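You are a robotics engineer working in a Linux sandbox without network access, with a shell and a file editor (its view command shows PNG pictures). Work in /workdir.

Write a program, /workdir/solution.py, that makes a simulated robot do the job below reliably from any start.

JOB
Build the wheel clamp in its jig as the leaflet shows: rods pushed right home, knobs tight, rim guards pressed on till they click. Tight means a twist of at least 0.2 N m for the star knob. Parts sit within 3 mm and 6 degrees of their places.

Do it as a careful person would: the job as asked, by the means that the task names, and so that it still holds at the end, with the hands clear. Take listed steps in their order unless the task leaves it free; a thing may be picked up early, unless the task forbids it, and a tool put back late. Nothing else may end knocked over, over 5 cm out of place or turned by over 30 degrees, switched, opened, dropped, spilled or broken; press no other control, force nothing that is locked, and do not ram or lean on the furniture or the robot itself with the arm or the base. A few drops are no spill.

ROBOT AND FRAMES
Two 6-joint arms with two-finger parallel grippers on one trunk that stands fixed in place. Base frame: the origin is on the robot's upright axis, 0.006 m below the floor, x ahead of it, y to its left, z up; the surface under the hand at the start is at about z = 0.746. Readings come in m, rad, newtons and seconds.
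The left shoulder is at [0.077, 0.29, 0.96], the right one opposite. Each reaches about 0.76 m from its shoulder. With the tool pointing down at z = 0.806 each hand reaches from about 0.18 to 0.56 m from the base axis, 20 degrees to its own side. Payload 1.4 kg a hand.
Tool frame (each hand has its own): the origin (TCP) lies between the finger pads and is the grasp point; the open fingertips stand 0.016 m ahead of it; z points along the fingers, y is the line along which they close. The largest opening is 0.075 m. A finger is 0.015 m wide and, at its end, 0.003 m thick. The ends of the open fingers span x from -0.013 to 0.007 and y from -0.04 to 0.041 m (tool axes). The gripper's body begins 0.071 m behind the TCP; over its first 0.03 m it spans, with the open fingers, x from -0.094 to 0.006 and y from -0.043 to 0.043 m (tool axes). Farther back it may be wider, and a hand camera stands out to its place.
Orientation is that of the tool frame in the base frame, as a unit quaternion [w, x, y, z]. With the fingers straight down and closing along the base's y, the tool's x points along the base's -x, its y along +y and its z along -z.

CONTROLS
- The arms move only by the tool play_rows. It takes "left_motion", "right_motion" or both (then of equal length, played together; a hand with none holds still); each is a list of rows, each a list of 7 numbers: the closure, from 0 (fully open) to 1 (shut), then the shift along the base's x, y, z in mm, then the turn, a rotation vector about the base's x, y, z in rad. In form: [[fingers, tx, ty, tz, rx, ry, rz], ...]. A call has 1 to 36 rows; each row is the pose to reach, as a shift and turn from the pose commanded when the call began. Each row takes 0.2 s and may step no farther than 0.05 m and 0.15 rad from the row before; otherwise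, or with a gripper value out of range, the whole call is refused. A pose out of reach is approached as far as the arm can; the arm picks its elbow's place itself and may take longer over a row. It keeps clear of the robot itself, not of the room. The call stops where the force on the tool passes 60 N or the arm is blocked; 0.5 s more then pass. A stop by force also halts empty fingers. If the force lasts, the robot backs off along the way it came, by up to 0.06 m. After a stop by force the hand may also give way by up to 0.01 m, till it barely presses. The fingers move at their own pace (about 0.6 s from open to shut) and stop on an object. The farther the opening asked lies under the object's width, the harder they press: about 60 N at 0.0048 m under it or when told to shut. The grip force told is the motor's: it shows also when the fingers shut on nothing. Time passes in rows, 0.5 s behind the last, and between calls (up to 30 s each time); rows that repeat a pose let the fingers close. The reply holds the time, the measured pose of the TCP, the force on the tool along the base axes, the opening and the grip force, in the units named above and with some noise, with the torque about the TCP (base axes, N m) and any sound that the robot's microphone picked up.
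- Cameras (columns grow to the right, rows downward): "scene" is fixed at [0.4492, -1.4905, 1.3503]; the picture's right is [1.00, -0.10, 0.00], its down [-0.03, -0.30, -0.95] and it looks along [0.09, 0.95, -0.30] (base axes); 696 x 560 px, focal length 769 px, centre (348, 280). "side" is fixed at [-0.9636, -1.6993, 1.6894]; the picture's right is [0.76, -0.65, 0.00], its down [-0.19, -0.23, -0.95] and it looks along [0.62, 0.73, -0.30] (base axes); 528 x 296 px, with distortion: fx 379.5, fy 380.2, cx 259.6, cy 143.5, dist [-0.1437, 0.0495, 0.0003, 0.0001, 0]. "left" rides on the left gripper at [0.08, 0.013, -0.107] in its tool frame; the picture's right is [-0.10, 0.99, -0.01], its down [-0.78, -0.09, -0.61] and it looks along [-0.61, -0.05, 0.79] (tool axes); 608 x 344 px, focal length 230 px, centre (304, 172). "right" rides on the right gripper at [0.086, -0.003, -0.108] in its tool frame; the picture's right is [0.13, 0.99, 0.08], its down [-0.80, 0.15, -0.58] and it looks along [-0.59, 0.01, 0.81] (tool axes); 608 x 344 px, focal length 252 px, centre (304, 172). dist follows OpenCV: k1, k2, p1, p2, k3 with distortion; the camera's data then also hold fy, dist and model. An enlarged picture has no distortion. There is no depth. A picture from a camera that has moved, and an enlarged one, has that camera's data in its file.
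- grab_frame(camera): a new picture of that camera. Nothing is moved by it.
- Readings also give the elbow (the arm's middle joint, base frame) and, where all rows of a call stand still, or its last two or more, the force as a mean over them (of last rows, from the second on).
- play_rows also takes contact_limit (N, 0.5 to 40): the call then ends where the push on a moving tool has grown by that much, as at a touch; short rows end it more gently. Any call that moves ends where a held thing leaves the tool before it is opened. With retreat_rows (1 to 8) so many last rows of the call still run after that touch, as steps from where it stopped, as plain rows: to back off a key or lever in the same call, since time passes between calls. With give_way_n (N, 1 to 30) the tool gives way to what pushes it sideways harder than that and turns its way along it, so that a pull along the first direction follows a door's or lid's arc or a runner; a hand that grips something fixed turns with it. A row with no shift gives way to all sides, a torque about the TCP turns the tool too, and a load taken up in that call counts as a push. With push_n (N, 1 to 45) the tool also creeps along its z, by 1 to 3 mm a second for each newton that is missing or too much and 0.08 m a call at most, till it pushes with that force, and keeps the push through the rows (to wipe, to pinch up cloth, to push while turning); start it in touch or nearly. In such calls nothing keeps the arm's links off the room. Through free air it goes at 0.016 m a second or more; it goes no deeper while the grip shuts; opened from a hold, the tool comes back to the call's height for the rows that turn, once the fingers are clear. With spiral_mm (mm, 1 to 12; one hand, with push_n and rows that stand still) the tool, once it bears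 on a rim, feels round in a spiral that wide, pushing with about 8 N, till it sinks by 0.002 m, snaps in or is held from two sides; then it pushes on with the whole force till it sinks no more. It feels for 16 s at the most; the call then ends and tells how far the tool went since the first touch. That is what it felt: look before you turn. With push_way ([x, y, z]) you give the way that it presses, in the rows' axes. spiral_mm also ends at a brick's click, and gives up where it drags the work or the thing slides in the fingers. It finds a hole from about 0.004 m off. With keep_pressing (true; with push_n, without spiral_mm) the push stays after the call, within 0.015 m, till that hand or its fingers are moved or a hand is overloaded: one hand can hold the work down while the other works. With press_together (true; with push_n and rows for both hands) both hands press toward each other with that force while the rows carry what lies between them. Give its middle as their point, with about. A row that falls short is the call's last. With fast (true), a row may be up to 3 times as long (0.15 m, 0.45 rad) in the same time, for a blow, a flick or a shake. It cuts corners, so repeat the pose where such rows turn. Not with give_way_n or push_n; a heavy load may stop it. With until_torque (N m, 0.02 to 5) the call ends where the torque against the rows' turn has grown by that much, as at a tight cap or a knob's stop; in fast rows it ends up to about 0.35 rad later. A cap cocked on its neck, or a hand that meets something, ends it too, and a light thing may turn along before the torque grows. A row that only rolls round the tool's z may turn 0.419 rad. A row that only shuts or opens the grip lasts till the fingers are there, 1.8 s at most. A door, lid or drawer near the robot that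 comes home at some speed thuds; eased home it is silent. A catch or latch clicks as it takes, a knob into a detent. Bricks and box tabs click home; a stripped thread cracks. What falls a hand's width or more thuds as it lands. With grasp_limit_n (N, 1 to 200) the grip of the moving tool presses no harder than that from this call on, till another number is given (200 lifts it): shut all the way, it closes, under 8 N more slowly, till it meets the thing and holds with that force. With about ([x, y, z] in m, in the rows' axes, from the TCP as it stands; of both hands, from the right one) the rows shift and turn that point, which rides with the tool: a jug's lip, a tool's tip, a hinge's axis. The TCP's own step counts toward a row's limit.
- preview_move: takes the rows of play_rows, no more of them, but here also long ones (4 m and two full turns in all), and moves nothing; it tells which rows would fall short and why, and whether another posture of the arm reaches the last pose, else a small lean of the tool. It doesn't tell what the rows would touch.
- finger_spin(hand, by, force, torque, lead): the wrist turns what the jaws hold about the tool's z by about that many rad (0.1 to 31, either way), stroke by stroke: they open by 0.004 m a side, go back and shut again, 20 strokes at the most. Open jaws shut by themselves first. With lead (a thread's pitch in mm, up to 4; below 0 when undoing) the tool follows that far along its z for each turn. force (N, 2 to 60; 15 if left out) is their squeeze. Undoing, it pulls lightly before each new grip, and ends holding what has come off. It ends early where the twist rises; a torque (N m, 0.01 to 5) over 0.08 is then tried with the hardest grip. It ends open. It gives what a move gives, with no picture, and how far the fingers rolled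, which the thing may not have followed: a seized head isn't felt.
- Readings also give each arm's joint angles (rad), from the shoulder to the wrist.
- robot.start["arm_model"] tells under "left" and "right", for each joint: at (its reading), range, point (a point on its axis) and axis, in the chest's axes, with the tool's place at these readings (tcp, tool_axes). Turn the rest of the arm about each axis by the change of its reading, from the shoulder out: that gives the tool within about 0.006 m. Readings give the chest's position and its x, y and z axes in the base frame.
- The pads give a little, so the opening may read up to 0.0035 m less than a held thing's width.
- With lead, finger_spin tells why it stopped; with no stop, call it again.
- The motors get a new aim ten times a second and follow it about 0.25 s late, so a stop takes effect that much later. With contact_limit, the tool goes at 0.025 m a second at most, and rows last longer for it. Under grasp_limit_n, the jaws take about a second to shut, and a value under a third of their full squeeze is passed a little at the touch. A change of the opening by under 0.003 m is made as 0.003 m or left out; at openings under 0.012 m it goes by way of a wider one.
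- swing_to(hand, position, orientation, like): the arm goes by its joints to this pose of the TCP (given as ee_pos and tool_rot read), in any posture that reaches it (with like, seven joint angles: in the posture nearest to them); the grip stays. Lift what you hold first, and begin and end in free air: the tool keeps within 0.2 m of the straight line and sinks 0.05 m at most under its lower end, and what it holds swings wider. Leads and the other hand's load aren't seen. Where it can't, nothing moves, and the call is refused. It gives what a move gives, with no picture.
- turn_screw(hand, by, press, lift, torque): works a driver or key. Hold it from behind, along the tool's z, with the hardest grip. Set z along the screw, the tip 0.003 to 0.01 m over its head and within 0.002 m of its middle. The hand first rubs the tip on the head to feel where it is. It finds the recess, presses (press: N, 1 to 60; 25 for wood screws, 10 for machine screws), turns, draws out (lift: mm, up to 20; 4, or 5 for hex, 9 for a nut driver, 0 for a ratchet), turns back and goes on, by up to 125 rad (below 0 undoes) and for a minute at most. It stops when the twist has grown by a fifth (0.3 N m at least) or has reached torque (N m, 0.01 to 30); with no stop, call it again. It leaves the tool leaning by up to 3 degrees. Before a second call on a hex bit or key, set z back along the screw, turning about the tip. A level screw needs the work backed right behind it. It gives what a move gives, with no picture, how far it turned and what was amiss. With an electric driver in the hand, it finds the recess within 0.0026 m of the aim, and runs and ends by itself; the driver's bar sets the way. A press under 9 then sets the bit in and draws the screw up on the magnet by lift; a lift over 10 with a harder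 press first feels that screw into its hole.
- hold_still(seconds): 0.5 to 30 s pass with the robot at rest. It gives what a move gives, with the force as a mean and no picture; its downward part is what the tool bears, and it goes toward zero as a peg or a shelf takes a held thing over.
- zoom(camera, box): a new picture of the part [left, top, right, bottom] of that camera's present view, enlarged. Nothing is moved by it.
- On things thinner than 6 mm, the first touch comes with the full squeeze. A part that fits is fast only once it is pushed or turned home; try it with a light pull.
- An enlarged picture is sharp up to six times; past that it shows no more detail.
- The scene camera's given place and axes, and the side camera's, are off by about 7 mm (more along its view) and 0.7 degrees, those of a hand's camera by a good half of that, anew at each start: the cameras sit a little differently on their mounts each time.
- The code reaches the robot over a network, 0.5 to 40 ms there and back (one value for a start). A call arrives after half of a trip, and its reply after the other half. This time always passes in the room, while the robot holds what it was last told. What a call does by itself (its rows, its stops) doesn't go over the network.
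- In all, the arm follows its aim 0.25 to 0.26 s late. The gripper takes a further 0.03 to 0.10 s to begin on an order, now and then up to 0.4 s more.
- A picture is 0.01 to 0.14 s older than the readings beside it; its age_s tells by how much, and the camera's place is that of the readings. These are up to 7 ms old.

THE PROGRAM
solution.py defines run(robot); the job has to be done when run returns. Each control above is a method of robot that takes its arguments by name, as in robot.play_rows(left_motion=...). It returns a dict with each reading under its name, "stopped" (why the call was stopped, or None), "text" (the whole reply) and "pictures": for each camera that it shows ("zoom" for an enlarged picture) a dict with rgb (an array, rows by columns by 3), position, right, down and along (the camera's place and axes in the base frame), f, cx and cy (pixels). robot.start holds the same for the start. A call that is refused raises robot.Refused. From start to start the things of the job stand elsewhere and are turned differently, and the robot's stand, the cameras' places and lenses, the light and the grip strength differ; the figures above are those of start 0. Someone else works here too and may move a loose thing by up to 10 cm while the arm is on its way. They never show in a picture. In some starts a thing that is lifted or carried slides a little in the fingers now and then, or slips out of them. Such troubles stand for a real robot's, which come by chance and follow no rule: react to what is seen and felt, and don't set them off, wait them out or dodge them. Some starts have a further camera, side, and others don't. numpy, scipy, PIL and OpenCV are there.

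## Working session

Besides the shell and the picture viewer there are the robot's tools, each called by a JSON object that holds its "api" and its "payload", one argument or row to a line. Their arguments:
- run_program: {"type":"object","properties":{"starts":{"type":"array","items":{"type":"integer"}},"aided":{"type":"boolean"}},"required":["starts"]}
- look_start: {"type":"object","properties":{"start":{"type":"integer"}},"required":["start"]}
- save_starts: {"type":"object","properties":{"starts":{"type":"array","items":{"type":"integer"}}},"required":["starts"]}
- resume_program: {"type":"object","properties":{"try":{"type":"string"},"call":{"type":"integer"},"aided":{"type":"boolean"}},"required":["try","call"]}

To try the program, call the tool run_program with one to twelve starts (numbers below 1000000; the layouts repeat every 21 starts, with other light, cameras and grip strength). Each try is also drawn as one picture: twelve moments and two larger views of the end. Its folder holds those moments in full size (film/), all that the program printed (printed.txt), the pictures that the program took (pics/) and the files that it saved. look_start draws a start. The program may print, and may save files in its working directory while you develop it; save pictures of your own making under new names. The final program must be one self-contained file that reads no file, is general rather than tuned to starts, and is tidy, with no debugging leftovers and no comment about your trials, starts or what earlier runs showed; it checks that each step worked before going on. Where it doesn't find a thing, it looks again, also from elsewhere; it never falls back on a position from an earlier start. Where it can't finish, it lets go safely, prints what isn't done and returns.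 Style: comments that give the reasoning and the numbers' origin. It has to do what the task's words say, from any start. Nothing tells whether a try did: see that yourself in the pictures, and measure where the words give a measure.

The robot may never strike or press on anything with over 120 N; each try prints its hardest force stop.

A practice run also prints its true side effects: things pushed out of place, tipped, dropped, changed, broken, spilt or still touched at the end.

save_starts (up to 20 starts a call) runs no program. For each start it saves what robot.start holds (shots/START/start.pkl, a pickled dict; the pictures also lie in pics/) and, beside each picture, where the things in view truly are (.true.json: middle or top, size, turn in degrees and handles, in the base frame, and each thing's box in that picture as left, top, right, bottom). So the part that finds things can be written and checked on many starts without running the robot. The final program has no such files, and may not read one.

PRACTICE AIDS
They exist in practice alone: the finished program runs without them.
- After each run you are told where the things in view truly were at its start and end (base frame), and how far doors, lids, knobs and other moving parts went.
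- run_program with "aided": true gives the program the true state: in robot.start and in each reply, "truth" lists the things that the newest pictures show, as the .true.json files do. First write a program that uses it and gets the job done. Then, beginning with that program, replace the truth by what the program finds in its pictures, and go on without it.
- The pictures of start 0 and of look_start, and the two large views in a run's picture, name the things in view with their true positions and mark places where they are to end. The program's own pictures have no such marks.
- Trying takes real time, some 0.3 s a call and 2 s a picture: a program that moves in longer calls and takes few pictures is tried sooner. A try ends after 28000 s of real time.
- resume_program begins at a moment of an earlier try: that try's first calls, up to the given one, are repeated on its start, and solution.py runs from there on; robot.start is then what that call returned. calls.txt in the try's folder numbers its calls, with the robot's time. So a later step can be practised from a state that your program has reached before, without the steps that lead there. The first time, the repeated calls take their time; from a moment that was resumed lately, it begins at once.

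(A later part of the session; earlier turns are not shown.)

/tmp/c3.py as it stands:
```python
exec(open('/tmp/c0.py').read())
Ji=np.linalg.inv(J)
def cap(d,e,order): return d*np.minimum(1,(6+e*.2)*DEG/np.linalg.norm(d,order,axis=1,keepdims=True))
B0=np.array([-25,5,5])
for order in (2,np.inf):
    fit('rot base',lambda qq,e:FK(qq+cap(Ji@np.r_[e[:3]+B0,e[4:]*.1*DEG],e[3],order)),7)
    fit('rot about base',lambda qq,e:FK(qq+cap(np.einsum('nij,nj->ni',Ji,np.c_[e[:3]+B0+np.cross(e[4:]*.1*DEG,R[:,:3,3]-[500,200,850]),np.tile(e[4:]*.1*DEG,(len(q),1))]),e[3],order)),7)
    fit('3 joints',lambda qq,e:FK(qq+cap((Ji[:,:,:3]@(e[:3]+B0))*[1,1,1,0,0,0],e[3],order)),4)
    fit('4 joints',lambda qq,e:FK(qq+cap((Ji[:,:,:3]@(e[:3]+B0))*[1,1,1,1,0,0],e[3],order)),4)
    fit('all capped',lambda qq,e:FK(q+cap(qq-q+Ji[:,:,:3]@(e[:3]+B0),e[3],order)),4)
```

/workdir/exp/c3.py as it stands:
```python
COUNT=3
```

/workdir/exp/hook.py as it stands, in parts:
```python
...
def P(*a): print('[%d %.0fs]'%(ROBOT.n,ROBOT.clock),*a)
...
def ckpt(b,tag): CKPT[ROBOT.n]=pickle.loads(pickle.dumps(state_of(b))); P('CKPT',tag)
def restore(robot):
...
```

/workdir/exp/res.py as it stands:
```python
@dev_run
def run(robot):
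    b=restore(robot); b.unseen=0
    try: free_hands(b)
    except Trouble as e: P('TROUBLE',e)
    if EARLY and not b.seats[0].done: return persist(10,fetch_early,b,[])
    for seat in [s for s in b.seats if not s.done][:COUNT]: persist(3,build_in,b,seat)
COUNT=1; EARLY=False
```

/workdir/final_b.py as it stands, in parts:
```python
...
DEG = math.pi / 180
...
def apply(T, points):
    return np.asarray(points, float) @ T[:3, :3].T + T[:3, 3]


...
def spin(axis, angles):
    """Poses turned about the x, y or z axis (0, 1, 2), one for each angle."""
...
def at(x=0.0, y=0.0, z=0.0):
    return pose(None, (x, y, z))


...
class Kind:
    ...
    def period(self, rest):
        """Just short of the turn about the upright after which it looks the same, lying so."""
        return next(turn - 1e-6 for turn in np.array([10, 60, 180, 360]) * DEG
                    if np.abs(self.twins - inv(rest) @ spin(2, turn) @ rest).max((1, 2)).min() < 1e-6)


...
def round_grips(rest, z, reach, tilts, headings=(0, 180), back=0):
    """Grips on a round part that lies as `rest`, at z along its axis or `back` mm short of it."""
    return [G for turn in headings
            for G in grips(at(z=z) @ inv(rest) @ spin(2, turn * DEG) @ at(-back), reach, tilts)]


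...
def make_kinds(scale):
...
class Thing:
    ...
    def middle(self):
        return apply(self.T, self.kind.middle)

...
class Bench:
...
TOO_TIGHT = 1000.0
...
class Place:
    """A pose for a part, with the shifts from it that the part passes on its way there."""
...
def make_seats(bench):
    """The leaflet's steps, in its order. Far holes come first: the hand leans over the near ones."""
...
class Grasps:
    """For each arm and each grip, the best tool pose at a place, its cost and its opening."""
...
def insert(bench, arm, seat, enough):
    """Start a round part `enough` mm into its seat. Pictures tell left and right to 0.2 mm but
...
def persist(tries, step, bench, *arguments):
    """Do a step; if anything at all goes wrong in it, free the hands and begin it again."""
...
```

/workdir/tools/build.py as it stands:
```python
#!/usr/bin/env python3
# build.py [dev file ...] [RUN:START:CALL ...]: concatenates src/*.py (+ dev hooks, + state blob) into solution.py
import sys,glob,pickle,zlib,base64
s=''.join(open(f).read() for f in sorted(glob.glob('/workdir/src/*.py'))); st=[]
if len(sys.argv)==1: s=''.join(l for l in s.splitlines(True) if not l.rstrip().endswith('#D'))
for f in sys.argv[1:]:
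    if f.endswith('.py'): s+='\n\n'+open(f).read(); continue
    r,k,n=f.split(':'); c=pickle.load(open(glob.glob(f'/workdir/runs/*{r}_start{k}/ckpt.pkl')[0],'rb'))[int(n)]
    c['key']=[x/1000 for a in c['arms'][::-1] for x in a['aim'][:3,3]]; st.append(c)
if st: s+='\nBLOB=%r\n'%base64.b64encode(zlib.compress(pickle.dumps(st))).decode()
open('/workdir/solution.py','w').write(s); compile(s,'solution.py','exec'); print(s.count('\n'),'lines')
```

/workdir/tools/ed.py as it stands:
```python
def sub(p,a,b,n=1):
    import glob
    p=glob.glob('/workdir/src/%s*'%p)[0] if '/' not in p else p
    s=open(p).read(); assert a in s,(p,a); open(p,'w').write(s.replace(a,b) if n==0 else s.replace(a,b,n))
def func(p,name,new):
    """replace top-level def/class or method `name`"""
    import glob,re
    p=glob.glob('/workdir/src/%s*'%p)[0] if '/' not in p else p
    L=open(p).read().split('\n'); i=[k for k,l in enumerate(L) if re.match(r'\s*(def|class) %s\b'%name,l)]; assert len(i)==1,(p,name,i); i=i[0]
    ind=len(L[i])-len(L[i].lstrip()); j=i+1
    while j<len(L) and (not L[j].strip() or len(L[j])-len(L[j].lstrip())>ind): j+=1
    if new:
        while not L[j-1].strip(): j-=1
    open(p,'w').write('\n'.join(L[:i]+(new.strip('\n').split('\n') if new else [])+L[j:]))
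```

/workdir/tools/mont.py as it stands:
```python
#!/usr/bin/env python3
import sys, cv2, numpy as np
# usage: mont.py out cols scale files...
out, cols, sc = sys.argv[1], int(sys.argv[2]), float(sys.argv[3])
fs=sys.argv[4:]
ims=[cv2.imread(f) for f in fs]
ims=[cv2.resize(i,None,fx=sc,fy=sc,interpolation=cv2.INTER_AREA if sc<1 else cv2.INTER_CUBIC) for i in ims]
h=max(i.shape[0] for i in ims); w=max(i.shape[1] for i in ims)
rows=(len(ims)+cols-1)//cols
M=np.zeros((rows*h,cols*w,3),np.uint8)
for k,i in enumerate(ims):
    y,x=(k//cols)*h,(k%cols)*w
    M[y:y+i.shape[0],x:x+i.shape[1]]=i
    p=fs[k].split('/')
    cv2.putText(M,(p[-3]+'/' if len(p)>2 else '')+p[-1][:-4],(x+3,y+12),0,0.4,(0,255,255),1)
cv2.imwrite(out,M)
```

View /workdir/v/b.png

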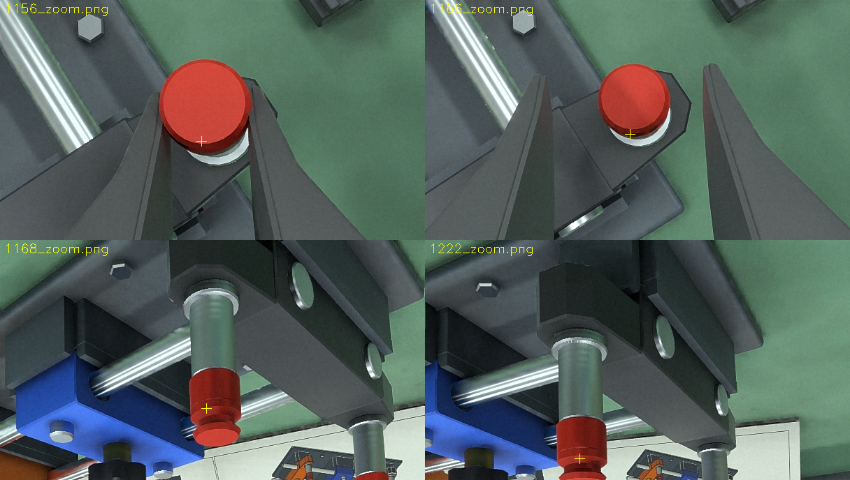

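View /workdir/runs/070_start85/film.png

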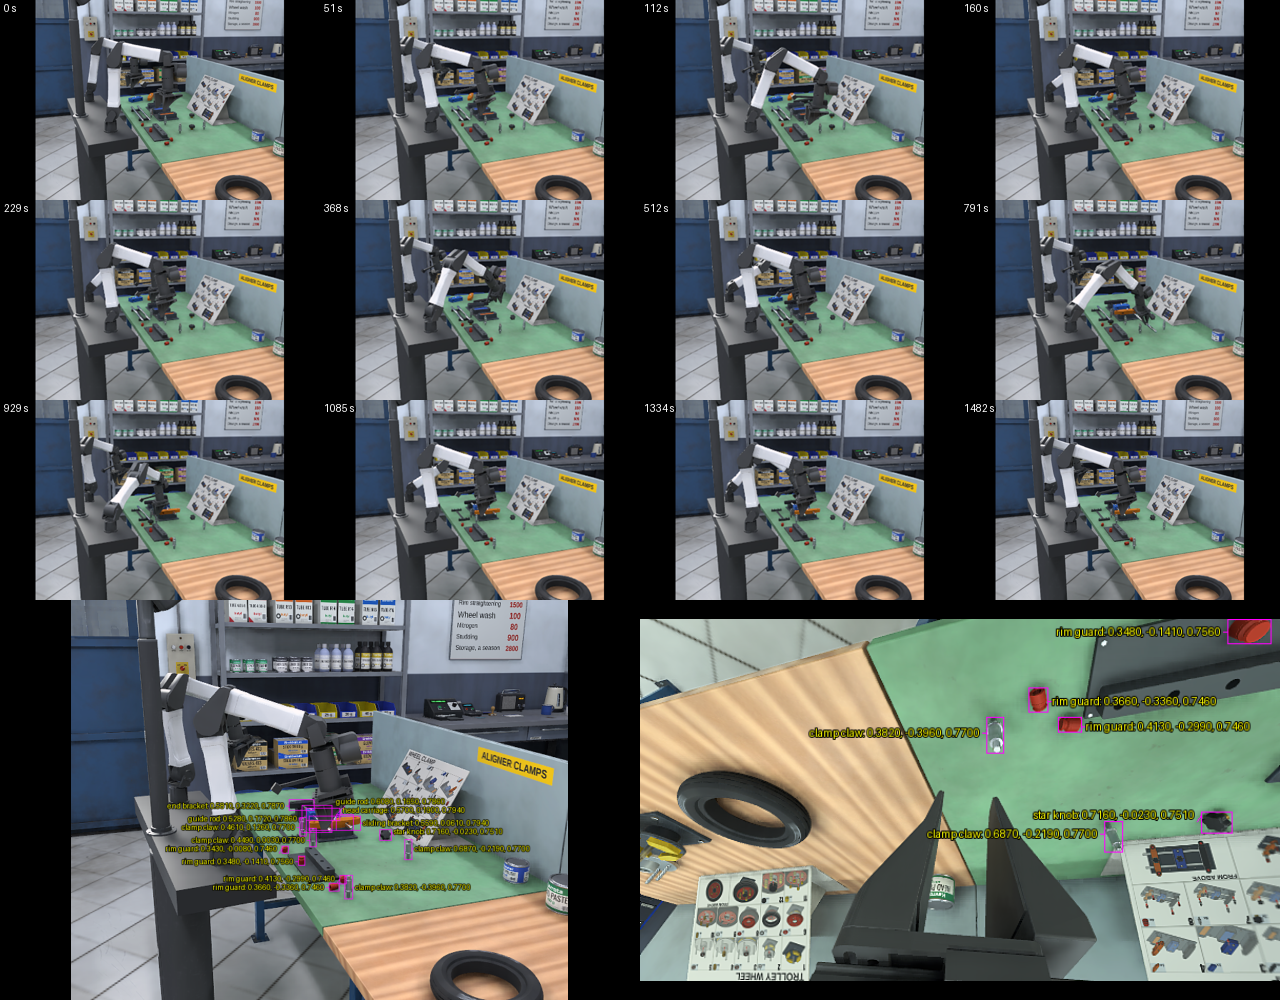

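```bash
cd /workdir && ls runs/070_start85/pics | grep png | sort -n | awk -F_ '$1>=155 && $1<=230' | tr '\n' ' '; python3 tools/mont.py v/a.png 3 0.62 runs/070_start85/pics/{160,186,190,198,202,206,208,210,212}_zoom.png; cat src/25_kinds.py | sed -n 1,165p
```

```text
155_zoom.png 158_zoom.png 160_zoom.png 163_zoom.png 165_zoom.png 167_zoom.png 172_zoom.png 175_zoom.png 183_zoom.png 186_zoom.png 190_zoom.png 198_zoom.png 202_zoom.png 206_zoom.png 208_zoom.png 210_zoom.png 212_zoom.png 216_zoom.png 218_zoom.png 220_zoom.png 222_zoom.png 226_zoom.png 228_zoom.png 230_zoom.png 

PAD = np.array([1.0, 0, 10])  # where the fingers hold a part, in the tool frame


def facing(towards, tilt):
    """Tool poses whose fingers close level and lean by `tilt` from straight down to a heading."""
    return spin(2, towards) @ spin(1, math.pi - np.asarray(tilt))


def grips(frame, reach, tilts):
    """Tool poses that take a part from above at the origin of `frame`, closing along its y, with
    the lowest corner of the fingers `reach` mm below that point."""
    corners = np.array([[7, 0, 16], [-3.5, 0, 16]])
    poses = []
    for G in facing(0, np.array(tilts) * DEG):
        down = -G[2, :3]
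        pad = PAD + down * (((corners - PAD) @ down).max() - reach)
        poses.append(frame @ G @ at(*-pad))
    return poses


class Grips:
    """Ways to hold a thing, from groups of (cost, width between the fingers, tool poses in its frame)."""

    def __init__(self, groups, scale=1.0):
        self.poses = np.array([G for _, _, poses in groups for G in poses]).reshape(-1, 4, 4)
        self.poses[:, :3, 3] *= scale
        self.costs = np.array([cost for cost, _, poses in groups for _ in poses])
        self.widths = np.array([width * scale for _, width, poses in groups for _ in poses])


class Kind:
    """What all things of one name share.
    twins: the turns that leave such a thing looking the same.
    rests: the poses in which it can lie on the plane z = 0, first the one in which it is built in.
    grips: ways to hold it squarely. rough: makeshift ones, to fetch it from a far or tight spot.
    drags: holds that only serve to slide it along the table."""

    def __init__(self, name, shape, scale, twins=np.eye(4)[None], rests=(np.eye(4),), grips=(), rough=(), drags=()):
        self.name, self.shape, self.twins = name, shape.finish(scale), twins
        self.round = len(twins) >= 36
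        self.middle = self.shape.bounds.mean(0)
        self.rests = np.array(rests)
        self.part = bool(grips)
        self.grips, self.rough, self.drags = (Grips(groups, scale) for groups in (grips, rough, drags))
        if self.part:
            self.rests[:, 2, 3] = -(self.rests[:, 2, :3] @ self.shape.corners.T).min(1)

    def balls(self, T=np.eye(4)):
        """Points all through the box round the thing, as balls without a radius."""
        grid = itertools.product(*(np.linspace(a, b, 2 + max(int((b - a) / 14), 1)) for a, b in self.shape.bounds.T))
        return np.pad(apply(T, list(grid)), ((0, 0), (0, 1)))

    def period(self, rest):
        """Just short of the turn about the upright after which it looks the same, lying so."""
        return next(turn - 1e-6 for turn in np.array([10, 60, 180, 360]) * DEG
                    if np.abs(self.twins - inv(rest) @ spin(2, turn) @ rest).max((1, 2)).min() < 1e-6)


def turns(count):
    return spin(2, np.arange(count) * 2 * math.pi / count)


def round_grips(rest, z, reach, tilts, headings=(0, 180), back=0):
    """Grips on a round part that lies as `rest`, at z along its axis or `back` mm short of it."""
    return [G for turn in headings
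            for G in grips(at(z=z) @ inv(rest) @ spin(2, turn * DEG) @ at(-back), reach, tilts)]


TILTS = range(-30, 56, 5)  # past -30 degrees the gripper's body would meet the table, past 55 the camera
UPRIGHT, LYING, UPSIDE_DOWN = spin(1, np.array([0, -90, 180]) * DEG)


def bracket_kind(name, scale):
    width, ways = 2 * HALF_WIDTH[name], turns(2 if name == 'end bracket' else 1)
    square = [(0, width, grips(way @ at(z=21), 11, TILTS[2:])) for way in ways]
    square += [(1, width, grips(way @ at(-20, 0, 23), 9, TILTS[-4:])) for way in ways]
    # Fingers that shut askew turn the bracket till it lies square between them.
    rough = [(abs(skew) / 4 + abs(x) / 8, width + abs(skew) / 4,
              grips(way @ at(x, 0, 22) @ spin(2, skew * DEG), 10, (20, 40, 48, 55)))
             for way in ways for x in (20, 0, -20, -34) for skew in range(-30, 31, 10)]
    # Leaning across it, they hold it between its near side and its far upper edge.
    rough += [(abs(lean) / 3 + abs(x) / 8, width + 0.4 * abs(lean), grips(way @ at(x, 0, 22) @ spin(0, lean * DEG), 7, (0, 15, 30)))
              for way in ways for x in (20, 0, -20) for lean in (-26, -19, -12, 12, 19, 26)]
    # After a fall it may lie on a long side or on its top. It is then held by its upper two fifths
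    # at most: that clears the stud, and it can be set down on a lower edge.
    fallen = spin(0, np.array([90, -90][:len(ways)] + [180]) * DEG) @ at(z=-BRACKET_TOP / 2)
    for rest, way in itertools.product(fallen, turns(2)):
        thick, tall = np.round(np.abs(rest[1:3, 1:3]) @ [width, BRACKET_TOP], 1)
        frame = inv(rest) @ way @ at(z=0.3 * tall)
        square.append((2, thick, grips(frame @ at(12), 0.2 * tall, TILTS[2::2])))
        rough += [(abs(skew) / 4 + abs(x) / 8, thick + abs(skew) / 4,
                   grips(frame @ at(x) @ spin(2, skew * DEG), 0.15 * tall, (20, 40, 48, 55)))
                  for x in (12, -20, -34) for skew in range(-30, 31, 10)]
    by_stud = []
    if name != 'end bracket':
        by_stud = [(0, 6.2, round_grips(UPRIGHT, 38, 6, (40, 50, 58), range(0, 360, 20)))]
        fallen[-1] = spin(0, -math.atan2(STUD_TOP - BRACKET_TOP, width / 2 - 2.6)) @ fallen[-1]  # propped on its stud
    return Kind(name, bracket_shape(name), scale, turns(3 - len(ways)), [UPRIGHT, *fallen], square, rough, by_stud)


def rod_kind(scale):
    width, twins = 2 * ROD_RADIUS, np.vstack([turns(36), spin(0, math.pi) @ turns(36)])
    square = [(0, width, round_grips(LYING, 25, 4.6, TILTS[4:15:2]))]
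    rough = [(z / 15 + 4.6 - reach, width, round_grips(LYING @ spin(2, lean * DEG), z, reach, TILTS[2::2]))
             for z in (0, 25, 50) for reach, lean in ((4.6, 0), (2.5, 0), (2.5, 5))]
    # Close to the stand the hand leans so far that one open finger is on the table early.
    rough += [(12 - 6 * reach, width, round_grips(LYING @ spin(2, lean * DEG), 0, reach, TILTS[2:12:2]))
              for reach in (1.2, 0) for lean in (0, 5)]
    # Beside a plate, only the rod's upper third stands free.
    drags = [(z / 100 + 5 - reach, width, round_grips(LYING, z, reach, TILTS[2::2]))
             for z in range(0, 151, 15) for reach in (4.6, 1, -2)]
    return Kind('guide rod', rod_shape(), scale, twins, [LYING], square, rough, drags)


def knob_kind(scale):
    # Fallen over, it lies on two lobes and its hub, on two lobes alone, or on its head.
    fallen = spin(1, -np.array([63, 90, 180]) * DEG) @ spin(2, 30 * DEG)
    headings = (0, -15, 15, 30)
    square = [(abs(turn) / 60, 37, round_grips(UPRIGHT, 21, 7, TILTS[::2], [turn])
               + round_grips(UPRIGHT, 22, 5, (50, 53, 56), [turn], 4)) for turn in headings]
    # On its side it may roll off the two lobes that are gripped, so the fingers reach past the lower ones.
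    square += [(4, 37, round_grips(rest, 20.5, reach, TILTS[1::2])) for rest, reach in zip(fallen[1:], (13, 7))]
    # With the hand on its side the camera is off the table, so it can lean and reach 50 mm farther,
    # and take the nearest lobe from above and below.
    drags = [(abs(turn) / 30 + (66 - tilt) / 2, 19, [spin(2, turn * DEG) @ at(-14, 0, 23) @ facing(0, tilt * DEG)
                                                    @ spin(2, roll * DEG) @ at(-1, 0, -8) for roll in (-90, 90)])
             for turn in headings for tilt in (58, 60, 62, 64)]
    return Kind('star knob', knob_shape(), scale, turns(6), [UPRIGHT, *fallen], square, drags=drags)


def claw_kind(scale):
    fallen = spin(1, -94.5 * DEG)  # on its collar and its shoulder
    square = [(0, 15.6, round_grips(UPRIGHT, 36, 10, TILTS, [0]) + round_grips(UPRIGHT, 45, 7, (55, 58, 61, 64), [0])),
              (4, 15.6, round_grips(fallen, 36, 6.5, TILTS[1::2]))]
    rough = [(abs(skew) / 8, 15.6 + abs(skew) / 4, round_grips(fallen, 36, 5, TILTS[2::4], (skew, skew + 180)))
             for skew in range(-30, 31, 15)]
    return Kind('clamp claw', claw_shape(), scale, turns(36), [UPRIGHT, fallen], square, rough)


def guard_kind(scale):
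    width, middle = 2 * GUARD_RADIUS, GUARD_LENGTH / 2
    square = [(0, width, round_grips(UPRIGHT, 9, 7, TILTS, [0])), (0, width, round_grips(LYING, 8, 6, TILTS)),
              (1, width, round_grips(UPSIDE_DOWN, 7, 7, TILTS, [0])),
              (1, GUARD_LENGTH, round_grips(LYING, middle, 6.5, TILTS, (-90, 90)))]
    # Beside the holder's rib, which is as tall as a guard, only its top or its near side is free.
    rough = [(back + cost, width, round_grips(rest, z, 4, TILTS[::2], [0], back)) for back in (0, 3)
             for rest, z, cost in ((UPRIGHT, 16, 0), (UPRIGHT, 20, 6), (UPSIDE_DOWN, 4, 0), (UPSIDE_DOWN, 1, 4))]
    rough += [(2 + back ** 2, width * abs(math.cos(skew * DEG)) + 18 * abs(math.sin(skew * DEG)),
               round_grips(LYING, middle, 4 - back // 3, TILTS[::2], (skew, skew + 180), back))
              for skew in range(0, 180, 15) for back in (0, 3, 6)]
    return Kind('rim guard', guard_shape(), scale, turns(36), [UPRIGHT, LYING, UPSIDE_DOWN], square, rough)


STAND_Z, STAND_HALF = 830, np.array([160, 430, 20])  # the slab that the arms stand on: its middle and half size


def make_kinds(scale):
    stand = Shape()
    stand.block(*STAND_HALF[:2], STAND_Z - STAND_HALF[2], STAND_Z + STAND_HALF[2])
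    kinds = [Kind('jig', jig_shape(), scale), Kind('holder', holder_shape(), scale),
             Kind('rack', rack_shape(), scale, turns(2)), Kind('stand', stand, 1.0),
             Kind('leaflet', leaflet_shape(), 1.0, rests=[spin(1, 29 * DEG)]),
             *(bracket_kind(name, scale) for name in POCKET_Y),
```

View /workdir/v/a.png

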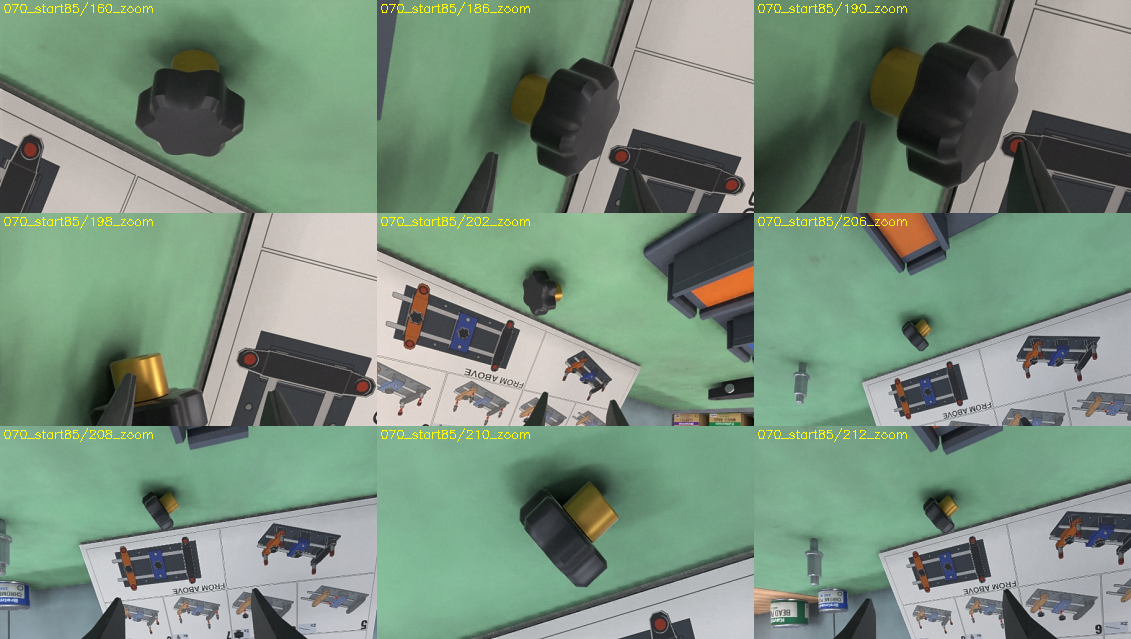

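```bash
cd /workdir && grep -n "def knob_shape" -A22 src/20_shapes.py; grep -n "def hand_balls" -A22 src/*.py | cut -d- -f3-; grep -n "def finger_hulls" -A14 src/*.py | cut -d- -f3-; cat > /tmp/r.py <<'EOF'
import sys,pickle,glob,types,numpy as np
src=''.join(l for f in sorted(glob.glob('/workdir/src/*.py')) for l in open(f) if not l.rstrip().endswith('#D'))
exec(src)
st=pickle.load(open('/workdir/shots/1/start.pkl','rb'))
b=Bench(types.SimpleNamespace(start=st)); b.table=738; b.unseen=0; b.scale=1.05; b.kinds=make_kinds(b.scale); b.arms=b.arms[:1]
name=sys.argv[1]; kind=b.kinds[name]
for k,rest in enumerate(kind.rests):
    rest=at(*-apply(rest,kind.middle)[:2])@rest
    for label,g in (('square',kind.grips),('rough',kind.rough),('drags',kind.drags)):
        if not len(g.poses): continue
        row=[]
        for h in np.arange(0,min(kind.period(rest),181*DEG),15*DEG):
            best=0
            for r in range(780,560,-6):
                th=Thing(kind,at(60+r,-300,b.table)@spin(2,h)@rest); b.things=[th]
                if Grasps(b,th,Place(th.T),g).costs.min()<TOO_TIGHT: best=r; break
            row.append(best)
        print(k,label,row)
EOF
ls shots | head -30 | tr '\n' ' '; time python3 /tmp/r.py 'star knob'; python3 /tmp/r.py 'clamp claw'; python3 /tmp/r.py 'rim guard'
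```

```text
115:def knob_shape():
116-    shape = Shape()
117-    shape.lathe([(8.26, 0.4), (8.26, 15.25)])
118-    star = 16.72 + 1.85 * np.cos(6 * np.arange(72) * 5 * DEG)
119-    levels = ((1, 15.25), (1, 25.5), (0.856, KNOB_HEIGHT))
120-    shape.loft([circle(k * star, z, 72) for k, z in levels], round_=True, soft=(1,), solid=False)
121-    shape.hulls.append(Hull([circle(k * 14.5, z, 12) for k, z in levels]))
122-    for lobes in spin(2, np.arange(3) * 60 * DEG):
123-        shape.hulls.append(Hull([apply(lobes, rectangle(17, 2.8, z)) for z in (15.25, 25.5)]))
124-    return shape
125-
126-
127-def finger_edges(gap):
128-    """The edges of the hand's own fingers that its camera sees, in the tool frame."""
129-    shape = Shape()
130-    wires = ([(7.0, 2.91, 15), (7.19, 7.61, -11.93), (7.45, 22.16, -47.3), (7.49, 23.65, -52)],
131-             [(-3.55, 0.03, 15.5), (-17.37, 0.08, 0), (-40, 1.67, -24.98)],
132-             [(5.5, 0.24, 16), (-2.55, 0.24, 16)], [(7, 0.3, 15.35), (7, 2.6, 15.35)])
133-    for wire, side in itertools.product(wires, (-1, 1)):
134-        points = (np.array(wire) + gap / 2 * EY) * [1, side, 1]
135-        shape.add_edges(points[:-1], points[1:], EX, EX)
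136-    return shape.finish()
137-
src/20_shapes.py:153:def hand_balls(gap, mount):
    """Balls (x, y, z, radius) that cover the fingers, the gripper's body and its camera."""
    balls = []
    for z in (15, 11, 6, 0, -7, -15, -25, -37, -50):
        radius = 1 + 0.08 * (15 - z)
        far, thick = np.interp(z, FINGER_Z, FINGER_FAR), np.interp(z, FINGER_Z, FINGER_THICK)
        inner, outer = gap / 2 + radius, gap / 2 + thick - radius / 2
        spots = [(6.5, inner), *np.linspace((6.5, outer), (far + 0.5, inner + 1), 3 + (z < 5))]
        balls += [(x, side * y, z, radius) for x, y in spots for side in (-1, 1)]
    for y in np.linspace(-1, 1, 5) * max(40, gap / 2 + 16):
        balls += [(x, y, z, 13) for x, z in ((-86, -64), (-55, -70), (-25, -70), (4, -64), (6, -90))]
    # The camera is a cube of 24 mm behind its lens, on a thin bracket from the wrist.
    balls += [(*p, 6) for p in apply(mount, list(itertools.product((-8, 8), (-8, 8), (-4, -22))))]
    balls += [(*p, 10) for p in np.linspace(apply(mount, (0, 22, -20)), (5, 0, -122), 4)]
    balls += [(-44, 0, -115, 38), (-44, 0, -170, 50)]
    return np.array(balls)
src/20_shapes.py:144:def finger_hulls(gap):
    """Solids round the fingers and the palm: what the camera cannot see past."""
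    sections = np.array([[(7.3, 0, z), (7.3, thick, z), (far, 0, z), (far, 3, z)]
                         for z, far, thick in zip(FINGER_Z, FINGER_FAR, FINGER_THICK)])
    hulls = [Hull((sections[k:k + 2] + gap / 2 * EY) * [1, side, 1])
             for k in range(3) for side in (-1, 1)]
    return hulls + [Hull([rectangle(54, 64, z) - 41 * EX for z in (-90, -66)])]


def hand_balls(gap, mount):
    """Balls (x, y, z, radius) that cover the fingers, the gripper's body and its camera."""
    balls = []
    for z in (15, 11, 6, 0, -7, -15, -25, -37, -50):
        radius = 1 + 0.08 * (15 - z)
        far, thick = np.interp(z, FINGER_Z, FINGER_FAR), np.interp(z, FINGER_Z, FINGER_THICK)
0 1 10 11 12 13 14 15 16 17 18 19 2 21 27 3 4 42 48 5 6 7 8 9 0 square [720, 720, 720, 720]
0 drags [768, 768, 768, 768]
1 square [708, 714, 702, 708, 696, 684, 654, 618, 594, 618, 636, 648, 654]
1 drags [564, 618, 660, 690, 708, 714, 714, 702, 672, 624, 570, 0, 0]
2 square [684, 678, 660, 636, 654, 606, 0, 0, 600, 624, 648, 666, 666]
2 drags [666, 702, 720, 720, 708, 690, 660, 618, 570, 0, 0, 0, 0]
3 square [678, 672, 654, 672]
3 drags [0, 0, 0, 0]
0 square [738]
0 rough [0]
1 square [678, 684, 678, 666, 636, 594, 570, 588, 630, 654, 666, 672, 672]
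1 rough [660, 678, 684, 684, 678, 660, 630, 654, 672, 672, 672, 666, 648]
0 square [696]
0 rough [696]
1 square [690, 696, 690, 666, 672, 690, 696, 690, 672, 672, 690, 702, 696]
1 rough [702, 720, 726, 726, 708, 702, 702, 702, 708, 708, 714, 714, 702]
2 square [696]
2 rough [696]
real	0m4.800s
user	0m4.800s
sys	0m0.084s
```

```bash
cd /workdir && cat > /tmp/e.py <<'EOF'
import sys; sys.path.insert(0,'tools')
from ed import *
sub('25_', """             for turn in headings for tilt in (58, 60, 62, 64)]
""", """             for turn in headings for tilt in (58, 60, 62, 64)]
    # Far off, a fallen one is slid however it is turned: by its head's faces near the rim, across
    # its head, or by the hub if that is on top.
    far = (40, 48, 53, 56)
    for rest, skew in itertools.product(fallen[:2], range(-45, 46, 15)):
        drags += [(abs(skew) / 8, 13 + abs(skew) / 2, round_grips(rest, 21, 2, far, (skew - 90, skew + 90), 9)),
                  (abs(skew) / 5, 37, round_grips(rest, 21, 4, far, (skew, skew + 180), -abs(skew) / 6))]
    drags.append((0, 16.5, round_grips(fallen[2], 5, 5, far, headings)))
""")
EOF
python3 /tmp/e.py; python3 /tmp/r.py 'star knob'; cat exp/full.py; cat > exp/stock.py <<'EOF'
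@dev_run
def run(robot):
    bench = Bench(robot)
    persist(3, calibrate, bench); persist(3, take_stock, bench)
    bench.seats = make_seats(bench); ckpt(bench, 'stock')
EOF
python3 tools/build.py exp/hook.py exp/stock.py; awk '$1+0>=120 && $1+0<=150' runs/070_start85/calls.txt | tr '\n' ';'; ls runs/070_start85/pics | grep png | sort -n | awk -F_ '$1<=186' | grep -c .; awk '/zoom|grab/{n++; print n, $0}' runs/070_start85/calls.txt | sed -n '55,80p' | tr '\n' ';'
```

```text
0 square [720, 720, 720, 720]
0 drags [768, 768, 768, 768]
1 square [708, 714, 702, 708, 696, 684, 654, 618, 594, 618, 636, 648, 654]
1 drags [708, 708, 714, 720, 714, 714, 720, 732, 738, 738, 732, 732, 714]
2 square [684, 678, 660, 636, 654, 606, 0, 0, 600, 624, 648, 666, 666]
2 drags [738, 744, 744, 726, 738, 732, 714, 708, 708, 708, 702, 696, 696]
3 square [678, 672, 654, 672]
3 drags [714, 714, 714, 714]
run=dev_run(run)
3215 lines
120 211.8 s zoom;121 215.7 s play_rows;122 215.7 s zoom;123 218.2 s play_rows;124 218.2 s zoom;125 221.2 s play_rows;126 221.2 s zoom;127 225.3 s play_rows;128 229.1 s play_rows;129 229.1 s zoom;130 233.9 s play_rows;131 237.2 s play_rows;132 237.2 s zoom;133 240.7 s play_rows;134 240.7 s zoom;135 246.5 s play_rows;136 246.5 s zoom;137 248.7 s play_rows;138 248.7 s zoom;139 250.5 s play_rows;140 250.5 s zoom;141 251.5 s play_rows;142 253.8 s play_rows;143 255.1 s play_rows;144 257.0 s play_rows;145 257.0 s zoom;146 261.7 s play_rows;147 261.7 s zoom;148 263.3 s play_rows;149 264.0 s play_rows;150 265.3 s play_rows;76
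55 111 195.4 s zoom;56 114 202.2 s zoom;57 116 205.7 s zoom;58 118 208.4 s zoom;59 120 211.8 s zoom;60 122 215.7 s zoom;61 124 218.2 s zoom;62 126 221.2 s zoom;63 129 229.1 s zoom;64 132 237.2 s zoom;65 134 240.7 s zoom;66 136 246.5 s zoom;67 138 248.7 s zoom;68 140 250.5 s zoom;69 145 257.0 s zoom;70 147 261.7 s zoom;71 155 269.6 s zoom;72 157 276.8 s zoom;73 161 280.5 s zoom;74 168 292.7 s zoom;75 172 300.4 s zoom;76 175 309.3 s zoom;77 177 311.3 s zoom;78 179 316.0 s zoom;79 181 318.9 s zoom;80 184 328.0 s zoom;
```

{"api": "run_program", "payload": {
  "starts": [85],
  "aided": true
}}

```text
start 85: the program ran to its end; ended at 241 s after 134 calls; force stops 0; side effects: none; picture: runs/071_start85/film.png
truly, at the start (base frame, m): end bracket middle [0.699, 0.428, 0.753], turned 97.0 degrees; head carriage middle [0.501, 0.58, 0.76], turned -75.0 degrees; sliding bracket middle [0.648, 0.597, 0.76], turned -31.0 degrees; guide rod middle [0.378, 0.202, 0.757], turned 175.0 degrees; guide rod middle [0.428, 0.198, 0.757], turned 175.0 degrees; clamp claw middle [0.461, 0.126, 0.77], turned -68.0 degrees; clamp claw middle [0.514, -0.215, 0.77], turned 114.0 degrees; clamp claw middle [0.49, -0.051, 0.77], turned -16.0 degrees; clamp claw middle [0.687, -0.219, 0.77], turned -6.0 degrees; star knob middle [0.729, 0.008, 0.752], turned -172.0 degrees; star knob middle [0.615, -0.188, 0.752], turned 137.0 degrees; rim guard middle [0.343, -0.008, 0.746], turned -115.0 degrees; rim guard middle [0.348, -0.141, 0.756], turned -103.0 degrees; rim guard middle [0.413, -0.299, 0.746], turned -109.0 degrees; rim guard middle [0.366, -0.336, 0.746], turned 6.0 degrees
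truly, at the end (base frame, m): end bracket middle [0.699, 0.428, 0.753], turned 97.0 degrees; head carriage middle [0.501, 0.58, 0.76], turned -75.0 degrees; sliding bracket middle [0.648, 0.597, 0.76], turned -31.0 degrees; guide rod middle [0.378, 0.202, 0.757], turned 175.0 degrees; guide rod middle [0.428, 0.198, 0.757], turned 175.0 degrees; clamp claw middle [0.461, 0.126, 0.77], turned -68.0 degrees; clamp claw middle [0.514, -0.215, 0.77], turned 114.0 degrees; clamp claw middle [0.49, -0.051, 0.77], turned -16.0 degrees; clamp claw middle [0.687, -0.219, 0.77], turned -6.0 degrees; star knob middle [0.729, 0.008, 0.752], turned -172.0 degrees; star knob middle [0.615, -0.188, 0.752], turned 137.0 degrees; rim guard middle [0.343, -0.008, 0.746], turned -115.0 degrees; rim guard middle [0.348, -0.141, 0.756], turned -103.0 degrees; rim guard middle [0.413, -0.299, 0.746], turned -109.0 degrees; rim guard middle [0.366, -0.336, 0.746], turned 6.0 degrees; leaflet middle [0.889, 0.015, 0.869], turned -95.0 degrees
```

```bash
cd /workdir && cat > exp/far85.py <<'EOF'
@dev_run
def run(robot):
    b=restore(robot); b.unseen=0
    for a in b.arms: a.aim=a.reading; a.opening=a.gap
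    max((t for t in b.things if t.name=='star knob'),key=lambda t:t.middle[0]).lost=True
    persist(4,fetch_early,b,[])
    P([(t.middle,t.T[:3,2]) for t in b.things if t.name=='star knob']); ckpt(b,'early')
EOF
python3 tools/build.py exp/hook.py exp/far85.py 071:85:134
```

```text
3219 lines
```

{"api": "resume_program", "payload": {
  "try": "070_start85",
  "call": 157
}}

```text
start 85: the program ran to its end; ended at 480 s after 111 calls; force stops 0; side effects: none; picture: runs/072_start85/film.png
truly, at the start (base frame, m): end bracket middle [0.699, 0.428, 0.753], turned 97.0 degrees; head carriage middle [0.501, 0.58, 0.76], turned -75.0 degrees; sliding bracket middle [0.648, 0.597, 0.76], turned -31.0 degrees; guide rod middle [0.378, 0.202, 0.757], turned 175.0 degrees; guide rod middle [0.428, 0.198, 0.757], turned 175.0 degrees; clamp claw middle [0.461, 0.126, 0.77], turned -68.0 degrees; clamp claw middle [0.514, -0.215, 0.77], turned 114.0 degrees; clamp claw middle [0.49, -0.051, 0.77], turned -16.0 degrees; clamp claw middle [0.687, -0.219, 0.77], turned -6.0 degrees; star knob middle [0.729, 0.008, 0.752], turned -172.0 degrees; star knob middle [0.615, -0.188, 0.752], turned 137.0 degrees; rim guard middle [0.343, -0.008, 0.746], turned -115.0 degrees; rim guard middle [0.348, -0.141, 0.756], turned -103.0 degrees; rim guard middle [0.413, -0.299, 0.746], turned -109.0 degrees; rim guard middle [0.366, -0.336, 0.746], turned 6.0 degrees
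truly, at the end (base frame, m): end bracket middle [0.699, 0.428, 0.753], turned 97.0 degrees; head carriage middle [0.501, 0.58, 0.76], turned -75.0 degrees; sliding bracket middle [0.648, 0.597, 0.76], turned -31.0 degrees; guide rod middle [0.378, 0.202, 0.757], turned 175.0 degrees; guide rod middle [0.428, 0.198, 0.757], turned 175.0 degrees; clamp claw middle [0.461, 0.126, 0.77], turned -68.0 degrees; clamp claw middle [0.514, -0.215, 0.77], turned 114.0 degrees; clamp claw middle [0.49, -0.051, 0.77], turned -16.0 degrees; clamp claw middle [0.687, -0.219, 0.77], turned -6.0 degrees; star knob middle [0.698, -0.046, 0.752], turned -116.0 degrees; star knob middle [0.404, -0.004, 0.752], turned 160.0 degrees; rim guard middle [0.343, -0.008, 0.746], turned -115.0 degrees; rim guard middle [0.348, -0.141, 0.756], turned -103.0 degrees; rim guard middle [0.413, -0.299, 0.746], turned -109.0 degrees; rim guard middle [0.366, -0.336, 0.746], turned 6.0 degrees; leaflet middle [0.889, 0.015, 0.869], turned -95.0 degrees
```

```bash
cd /workdir; tools/lg 072 85 0 9999 | grep -v lower | tail -50
```

```text
[9] locate star knob 0.60 314 [0.92 1.26 0.36 0.61 -0.57 0.44] dz -0.9 None
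[9] move star knob [618. -194. 744.] right 4.3 30 30 to [430. -20. 729.]
[12] locate star knob -1.93 300 [3.02 -14.89 7.98 0. 0. 8.24] dz 0.0 None
[12] TROUBLE the star knob is gone from its place
[23] locate star knob 0.32 44 [-15.77 -1.13 -10.81 61.03 -39.31 50.36] dz -18.4 None
[25] locate star knob 0.90 37 [2.46 -16.91 4.35 20.44 -1.62 0.48] dz -2.5 None
[27] locate star knob 0.12 173 [-20.7 -17.44 1.59 -26.9 2.27 -0.47] dz 2.6 None
[97] locate star knob 0.69 307 [-0.03 -0.46 0.79 0.37 0.5 -0. ] dz 0.9 None
[97] move star knob [735. 1. 744.] right 4.7 58 58 to [705. -73. 729.]
[100] locate star knob 0.50 313 [-2.1 0.86 -0.21 0. -0. -0.41] dz -0.2 None
[103] locate star knob 0.57 310 [0.39 -1.68 0.08 -0. 0. -0.41] dz -0.1 None
[105] DRAG [-30.61 -73.91 0. ]
[107] dragged 16.2 [2.9 1.2 0.6]
[111] locate star knob 0.40 285 [-0.82 21.95 0.72 -0. 0. -3.74] dz 0.6 None
[111] [(array([702.18, -51.93, 744.38]), array([0., -0., 1.])), (array([407.14, -12.68, 744.38]), array([0., 0., 1.]))]
[111] CKPT early
[111] end; cpu 26
```

```bash
cd /workdir && cat > exp/far85.py <<'EOF'
@dev_run
def run(robot):
    b=restore(robot); b.unseen=0
    for a in b.arms: a.aim=a.reading; a.opening=a.gap
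    max((t for t in b.things if t.name=='star knob'),key=lambda t:t.middle[0]).lost=True
    persist(4,fetch_early,b,[])
    P([(t.middle,t.T[:3,2]) for t in b.things if t.name=='star knob']); ckpt(b,'early')
EOF
python3 tools/build.py exp/hook.py exp/far85.py 072:85:111
```

```text
3219 lines
```

{"api": "resume_program", "payload": {
  "try": "070_start85",
  "call": 172
}}

```text
start 85: the program ran to its end; ended at 356 s after 37 calls; force stops 0; side effects: none; picture: runs/073_start85/film.png
truly, at the start (base frame, m): end bracket middle [0.699, 0.428, 0.753], turned 97.0 degrees; head carriage middle [0.501, 0.58, 0.76], turned -75.0 degrees; sliding bracket middle [0.648, 0.597, 0.76], turned -31.0 degrees; guide rod middle [0.378, 0.202, 0.757], turned 175.0 degrees; guide rod middle [0.428, 0.198, 0.757], turned 175.0 degrees; clamp claw middle [0.461, 0.126, 0.77], turned -68.0 degrees; clamp claw middle [0.514, -0.215, 0.77], turned 114.0 degrees; clamp claw middle [0.49, -0.051, 0.77], turned -16.0 degrees; clamp claw middle [0.687, -0.219, 0.77], turned -6.0 degrees; star knob middle [0.729, 0.008, 0.752], turned -172.0 degrees; star knob middle [0.615, -0.188, 0.752], turned 137.0 degrees; rim guard middle [0.343, -0.008, 0.746], turned -115.0 degrees; rim guard middle [0.348, -0.141, 0.756], turned -103.0 degrees; rim guard middle [0.413, -0.299, 0.746], turned -109.0 degrees; rim guard middle [0.366, -0.336, 0.746], turned 6.0 degrees
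truly, at the end (base frame, m): end bracket middle [0.699, 0.428, 0.753], turned 97.0 degrees; head carriage middle [0.501, 0.58, 0.76], turned -75.0 degrees; sliding bracket middle [0.648, 0.597, 0.76], turned -31.0 degrees; guide rod middle [0.378, 0.202, 0.757], turned 175.0 degrees; guide rod middle [0.428, 0.198, 0.757], turned 175.0 degrees; clamp claw middle [0.461, 0.126, 0.77], turned -68.0 degrees; clamp claw middle [0.514, -0.215, 0.77], turned 114.0 degrees; clamp claw middle [0.49, -0.051, 0.77], turned -16.0 degrees; clamp claw middle [0.687, -0.219, 0.77], turned -6.0 degrees; star knob middle [0.609, -0.106, 0.753], turned -173.0 degrees; star knob middle [0.404, -0.004, 0.752], turned 160.0 degrees; rim guard middle [0.343, -0.008, 0.746], turned -115.0 degrees; rim guard middle [0.348, -0.141, 0.756], turned -103.0 degrees; rim guard middle [0.413, -0.299, 0.746], turned -109.0 degrees; rim guard middle [0.366, -0.336, 0.746], turned 6.0 degrees; leaflet middle [0.889, 0.015, 0.869], turned -95.0 degrees
```

```bash
cd /workdir; tools/lg 073 85 0 9999 | grep -v lower | tail -50
```

```text
[8] locate star knob 0.58 310 [0.37 -0.97 -1.34 1.94 -0.96 -1.31] dz -2.0 None
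[8] move star knob [720. -30. 744.] right 5.0 56 56 to [647. -47. 737.]
[10] locate star knob 0.56 297 [0.56 -2.37 -0.66 -0. -0. -0.18] dz -0.7 None
[14] locate star knob 0.54 292 [-1.02 2.15 1. 0. 0. -0.05] dz 0.3 None
[16] DRAG [-73.91 -30.61 0. ]
[18] dragged 16.2 [4.5 2.1 -1.2]
[22] locate star knob 0.56 328 [2.18 2.91 8.36 27.05 1.13 14.21] dz -0.6 None
[22] move star knob [651. -59. 747.] right 0.8 40 40 to [592. -101. 747.]
[24] locate star knob 0.62 330 [-0.62 -1.94 -1.29 0. -0. 1.13] dz -1.3 None
[27] locate star knob 0.58 323 [1.16 -0.39 -0.09 -0. -0. -1.13] dz -1.4 None
[30] DRAG [-56.57 -56.57 0. ]
[33] dragged 16.400000000000002 [4. 2. 0.5]
[37] locate star knob 0.61 332 [18.29 5.37 0.81 0. -0. -2.26] dz -0.6 None
[37] [(array([407.14, -12.68, 744.38]), array([0., 0., 1.])), (array([613.12, -113.08, 746.67]), array([0.13, -0.99, 0. ]))]
[37] CKPT early
[37] end; cpu 11
```

```bash
cd /workdir && ls runs/070_start85/pics | grep png | sort -n | awk -F_ '$1>=380 && $1<=560' | sed 's/_zoom.png//' | tr '\n' ' '; python3 tools/mont.py v/a.png 4 0.5 runs/070_start85/pics/{406,416,419,424,426,428,436,440,443,447,450,461,470,473,477,485}_zoom.png
```

```text
380 384 386 391 393 394 396 398 400 402 404 406 416 419 421 424 426 428 436 438 440 443 447 450 461 463 466 470 473 477 485 487 490 493 495 497 499 502 505 507 511 513 514 516 519 529 532 534 537 539 543 546 549 551 554 556 
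```

View /workdir/v/a.png

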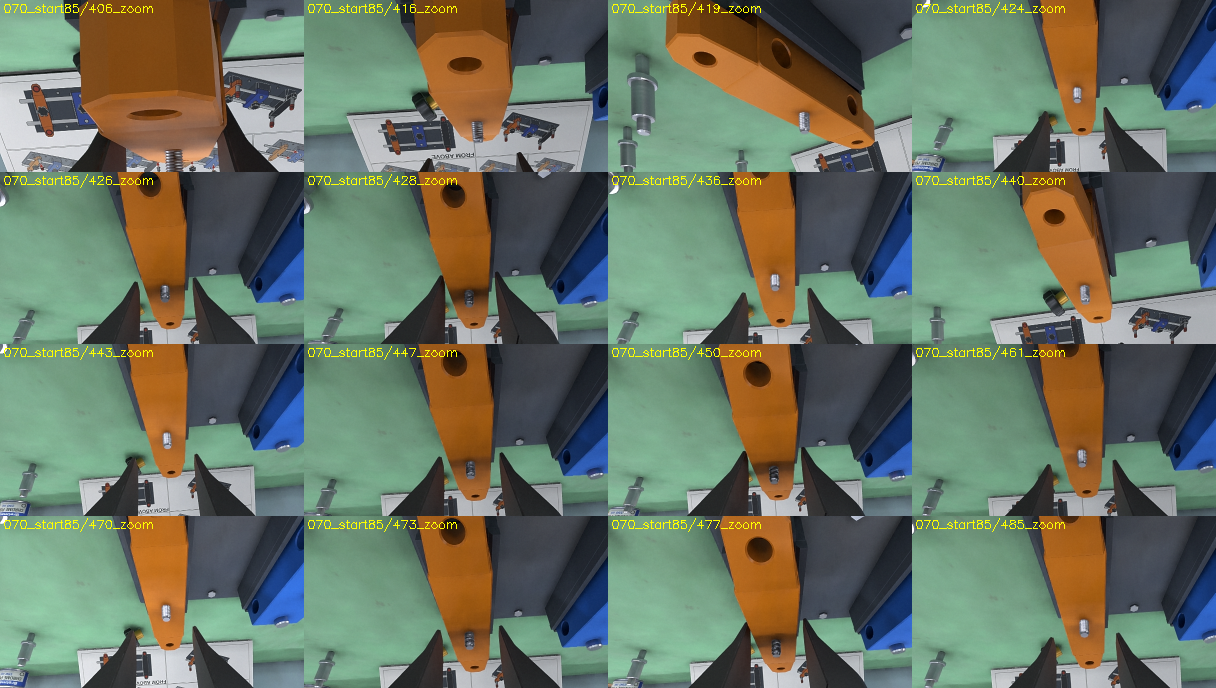

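```bash
cd /workdir && tail -1 runs/073_start85/calls.txt; echo "COUNT=15" > exp/c3.py; python3 tools/build.py exp/hook.py exp/res.py exp/c3.py 073:85:37
```

```text
209 356.4 s zoom
3223 lines
```

{"api": "resume_program", "payload": {
  "try": "073_start85",
  "call": 209
}}

```text
start 85: the program ran to its end; ended at 1979 s after 1119 calls; force stops 0; side effects: none; picture: runs/074_start85/film.png
truly, at the start (base frame, m): end bracket middle [0.699, 0.428, 0.753], turned 97.0 degrees; head carriage middle [0.501, 0.58, 0.76], turned -75.0 degrees; sliding bracket middle [0.648, 0.597, 0.76], turned -31.0 degrees; guide rod middle [0.378, 0.202, 0.757], turned 175.0 degrees; guide rod middle [0.428, 0.198, 0.757], turned 175.0 degrees; clamp claw middle [0.461, 0.126, 0.77], turned -68.0 degrees; clamp claw middle [0.514, -0.215, 0.77], turned 114.0 degrees; clamp claw middle [0.49, -0.051, 0.77], turned -16.0 degrees; clamp claw middle [0.687, -0.219, 0.77], turned -6.0 degrees; star knob middle [0.729, 0.008, 0.752], turned -172.0 degrees; star knob middle [0.615, -0.188, 0.752], turned 137.0 degrees; rim guard middle [0.343, -0.008, 0.746], turned -115.0 degrees; rim guard middle [0.348, -0.141, 0.756], turned -103.0 degrees; rim guard middle [0.413, -0.299, 0.746], turned -109.0 degrees; rim guard middle [0.366, -0.336, 0.746], turned 6.0 degrees
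truly, at the end (base frame, m): end bracket middle [0.581, 0.322, 0.787], turned -95.0 degrees; head carriage middle [0.569, 0.19, 0.794], turned -95.0 degrees; sliding bracket middle [0.558, 0.061, 0.794], turned -95.0 degrees; guide rod middle [0.607, 0.165, 0.786], turned -5.0 degrees; guide rod middle [0.527, 0.171, 0.786], turned 175.0 degrees; clamp claw middle [0.658, 0.313, 0.815], turned -67.0 degrees; clamp claw middle [0.502, 0.327, 0.815], turned -101.0 degrees; clamp claw middle [0.636, 0.054, 0.815], turned -23.0 degrees; clamp claw middle [0.48, 0.068, 0.815], turned -19.0 degrees; star knob middle [0.558, 0.061, 0.818], turned 27.0 degrees; star knob middle [0.569, 0.19, 0.818], turned 129.0 degrees; rim guard middle [0.636, 0.054, 0.848], turned 130.0 degrees; rim guard middle [0.658, 0.313, 0.848], turned 4.0 degrees; rim guard middle [0.48, 0.068, 0.848], turned 154.0 degrees; rim guard middle [0.502, 0.327, 0.848], turned -75.0 degrees; leaflet middle [0.889, 0.015, 0.869], turned -95.0 degrees
```

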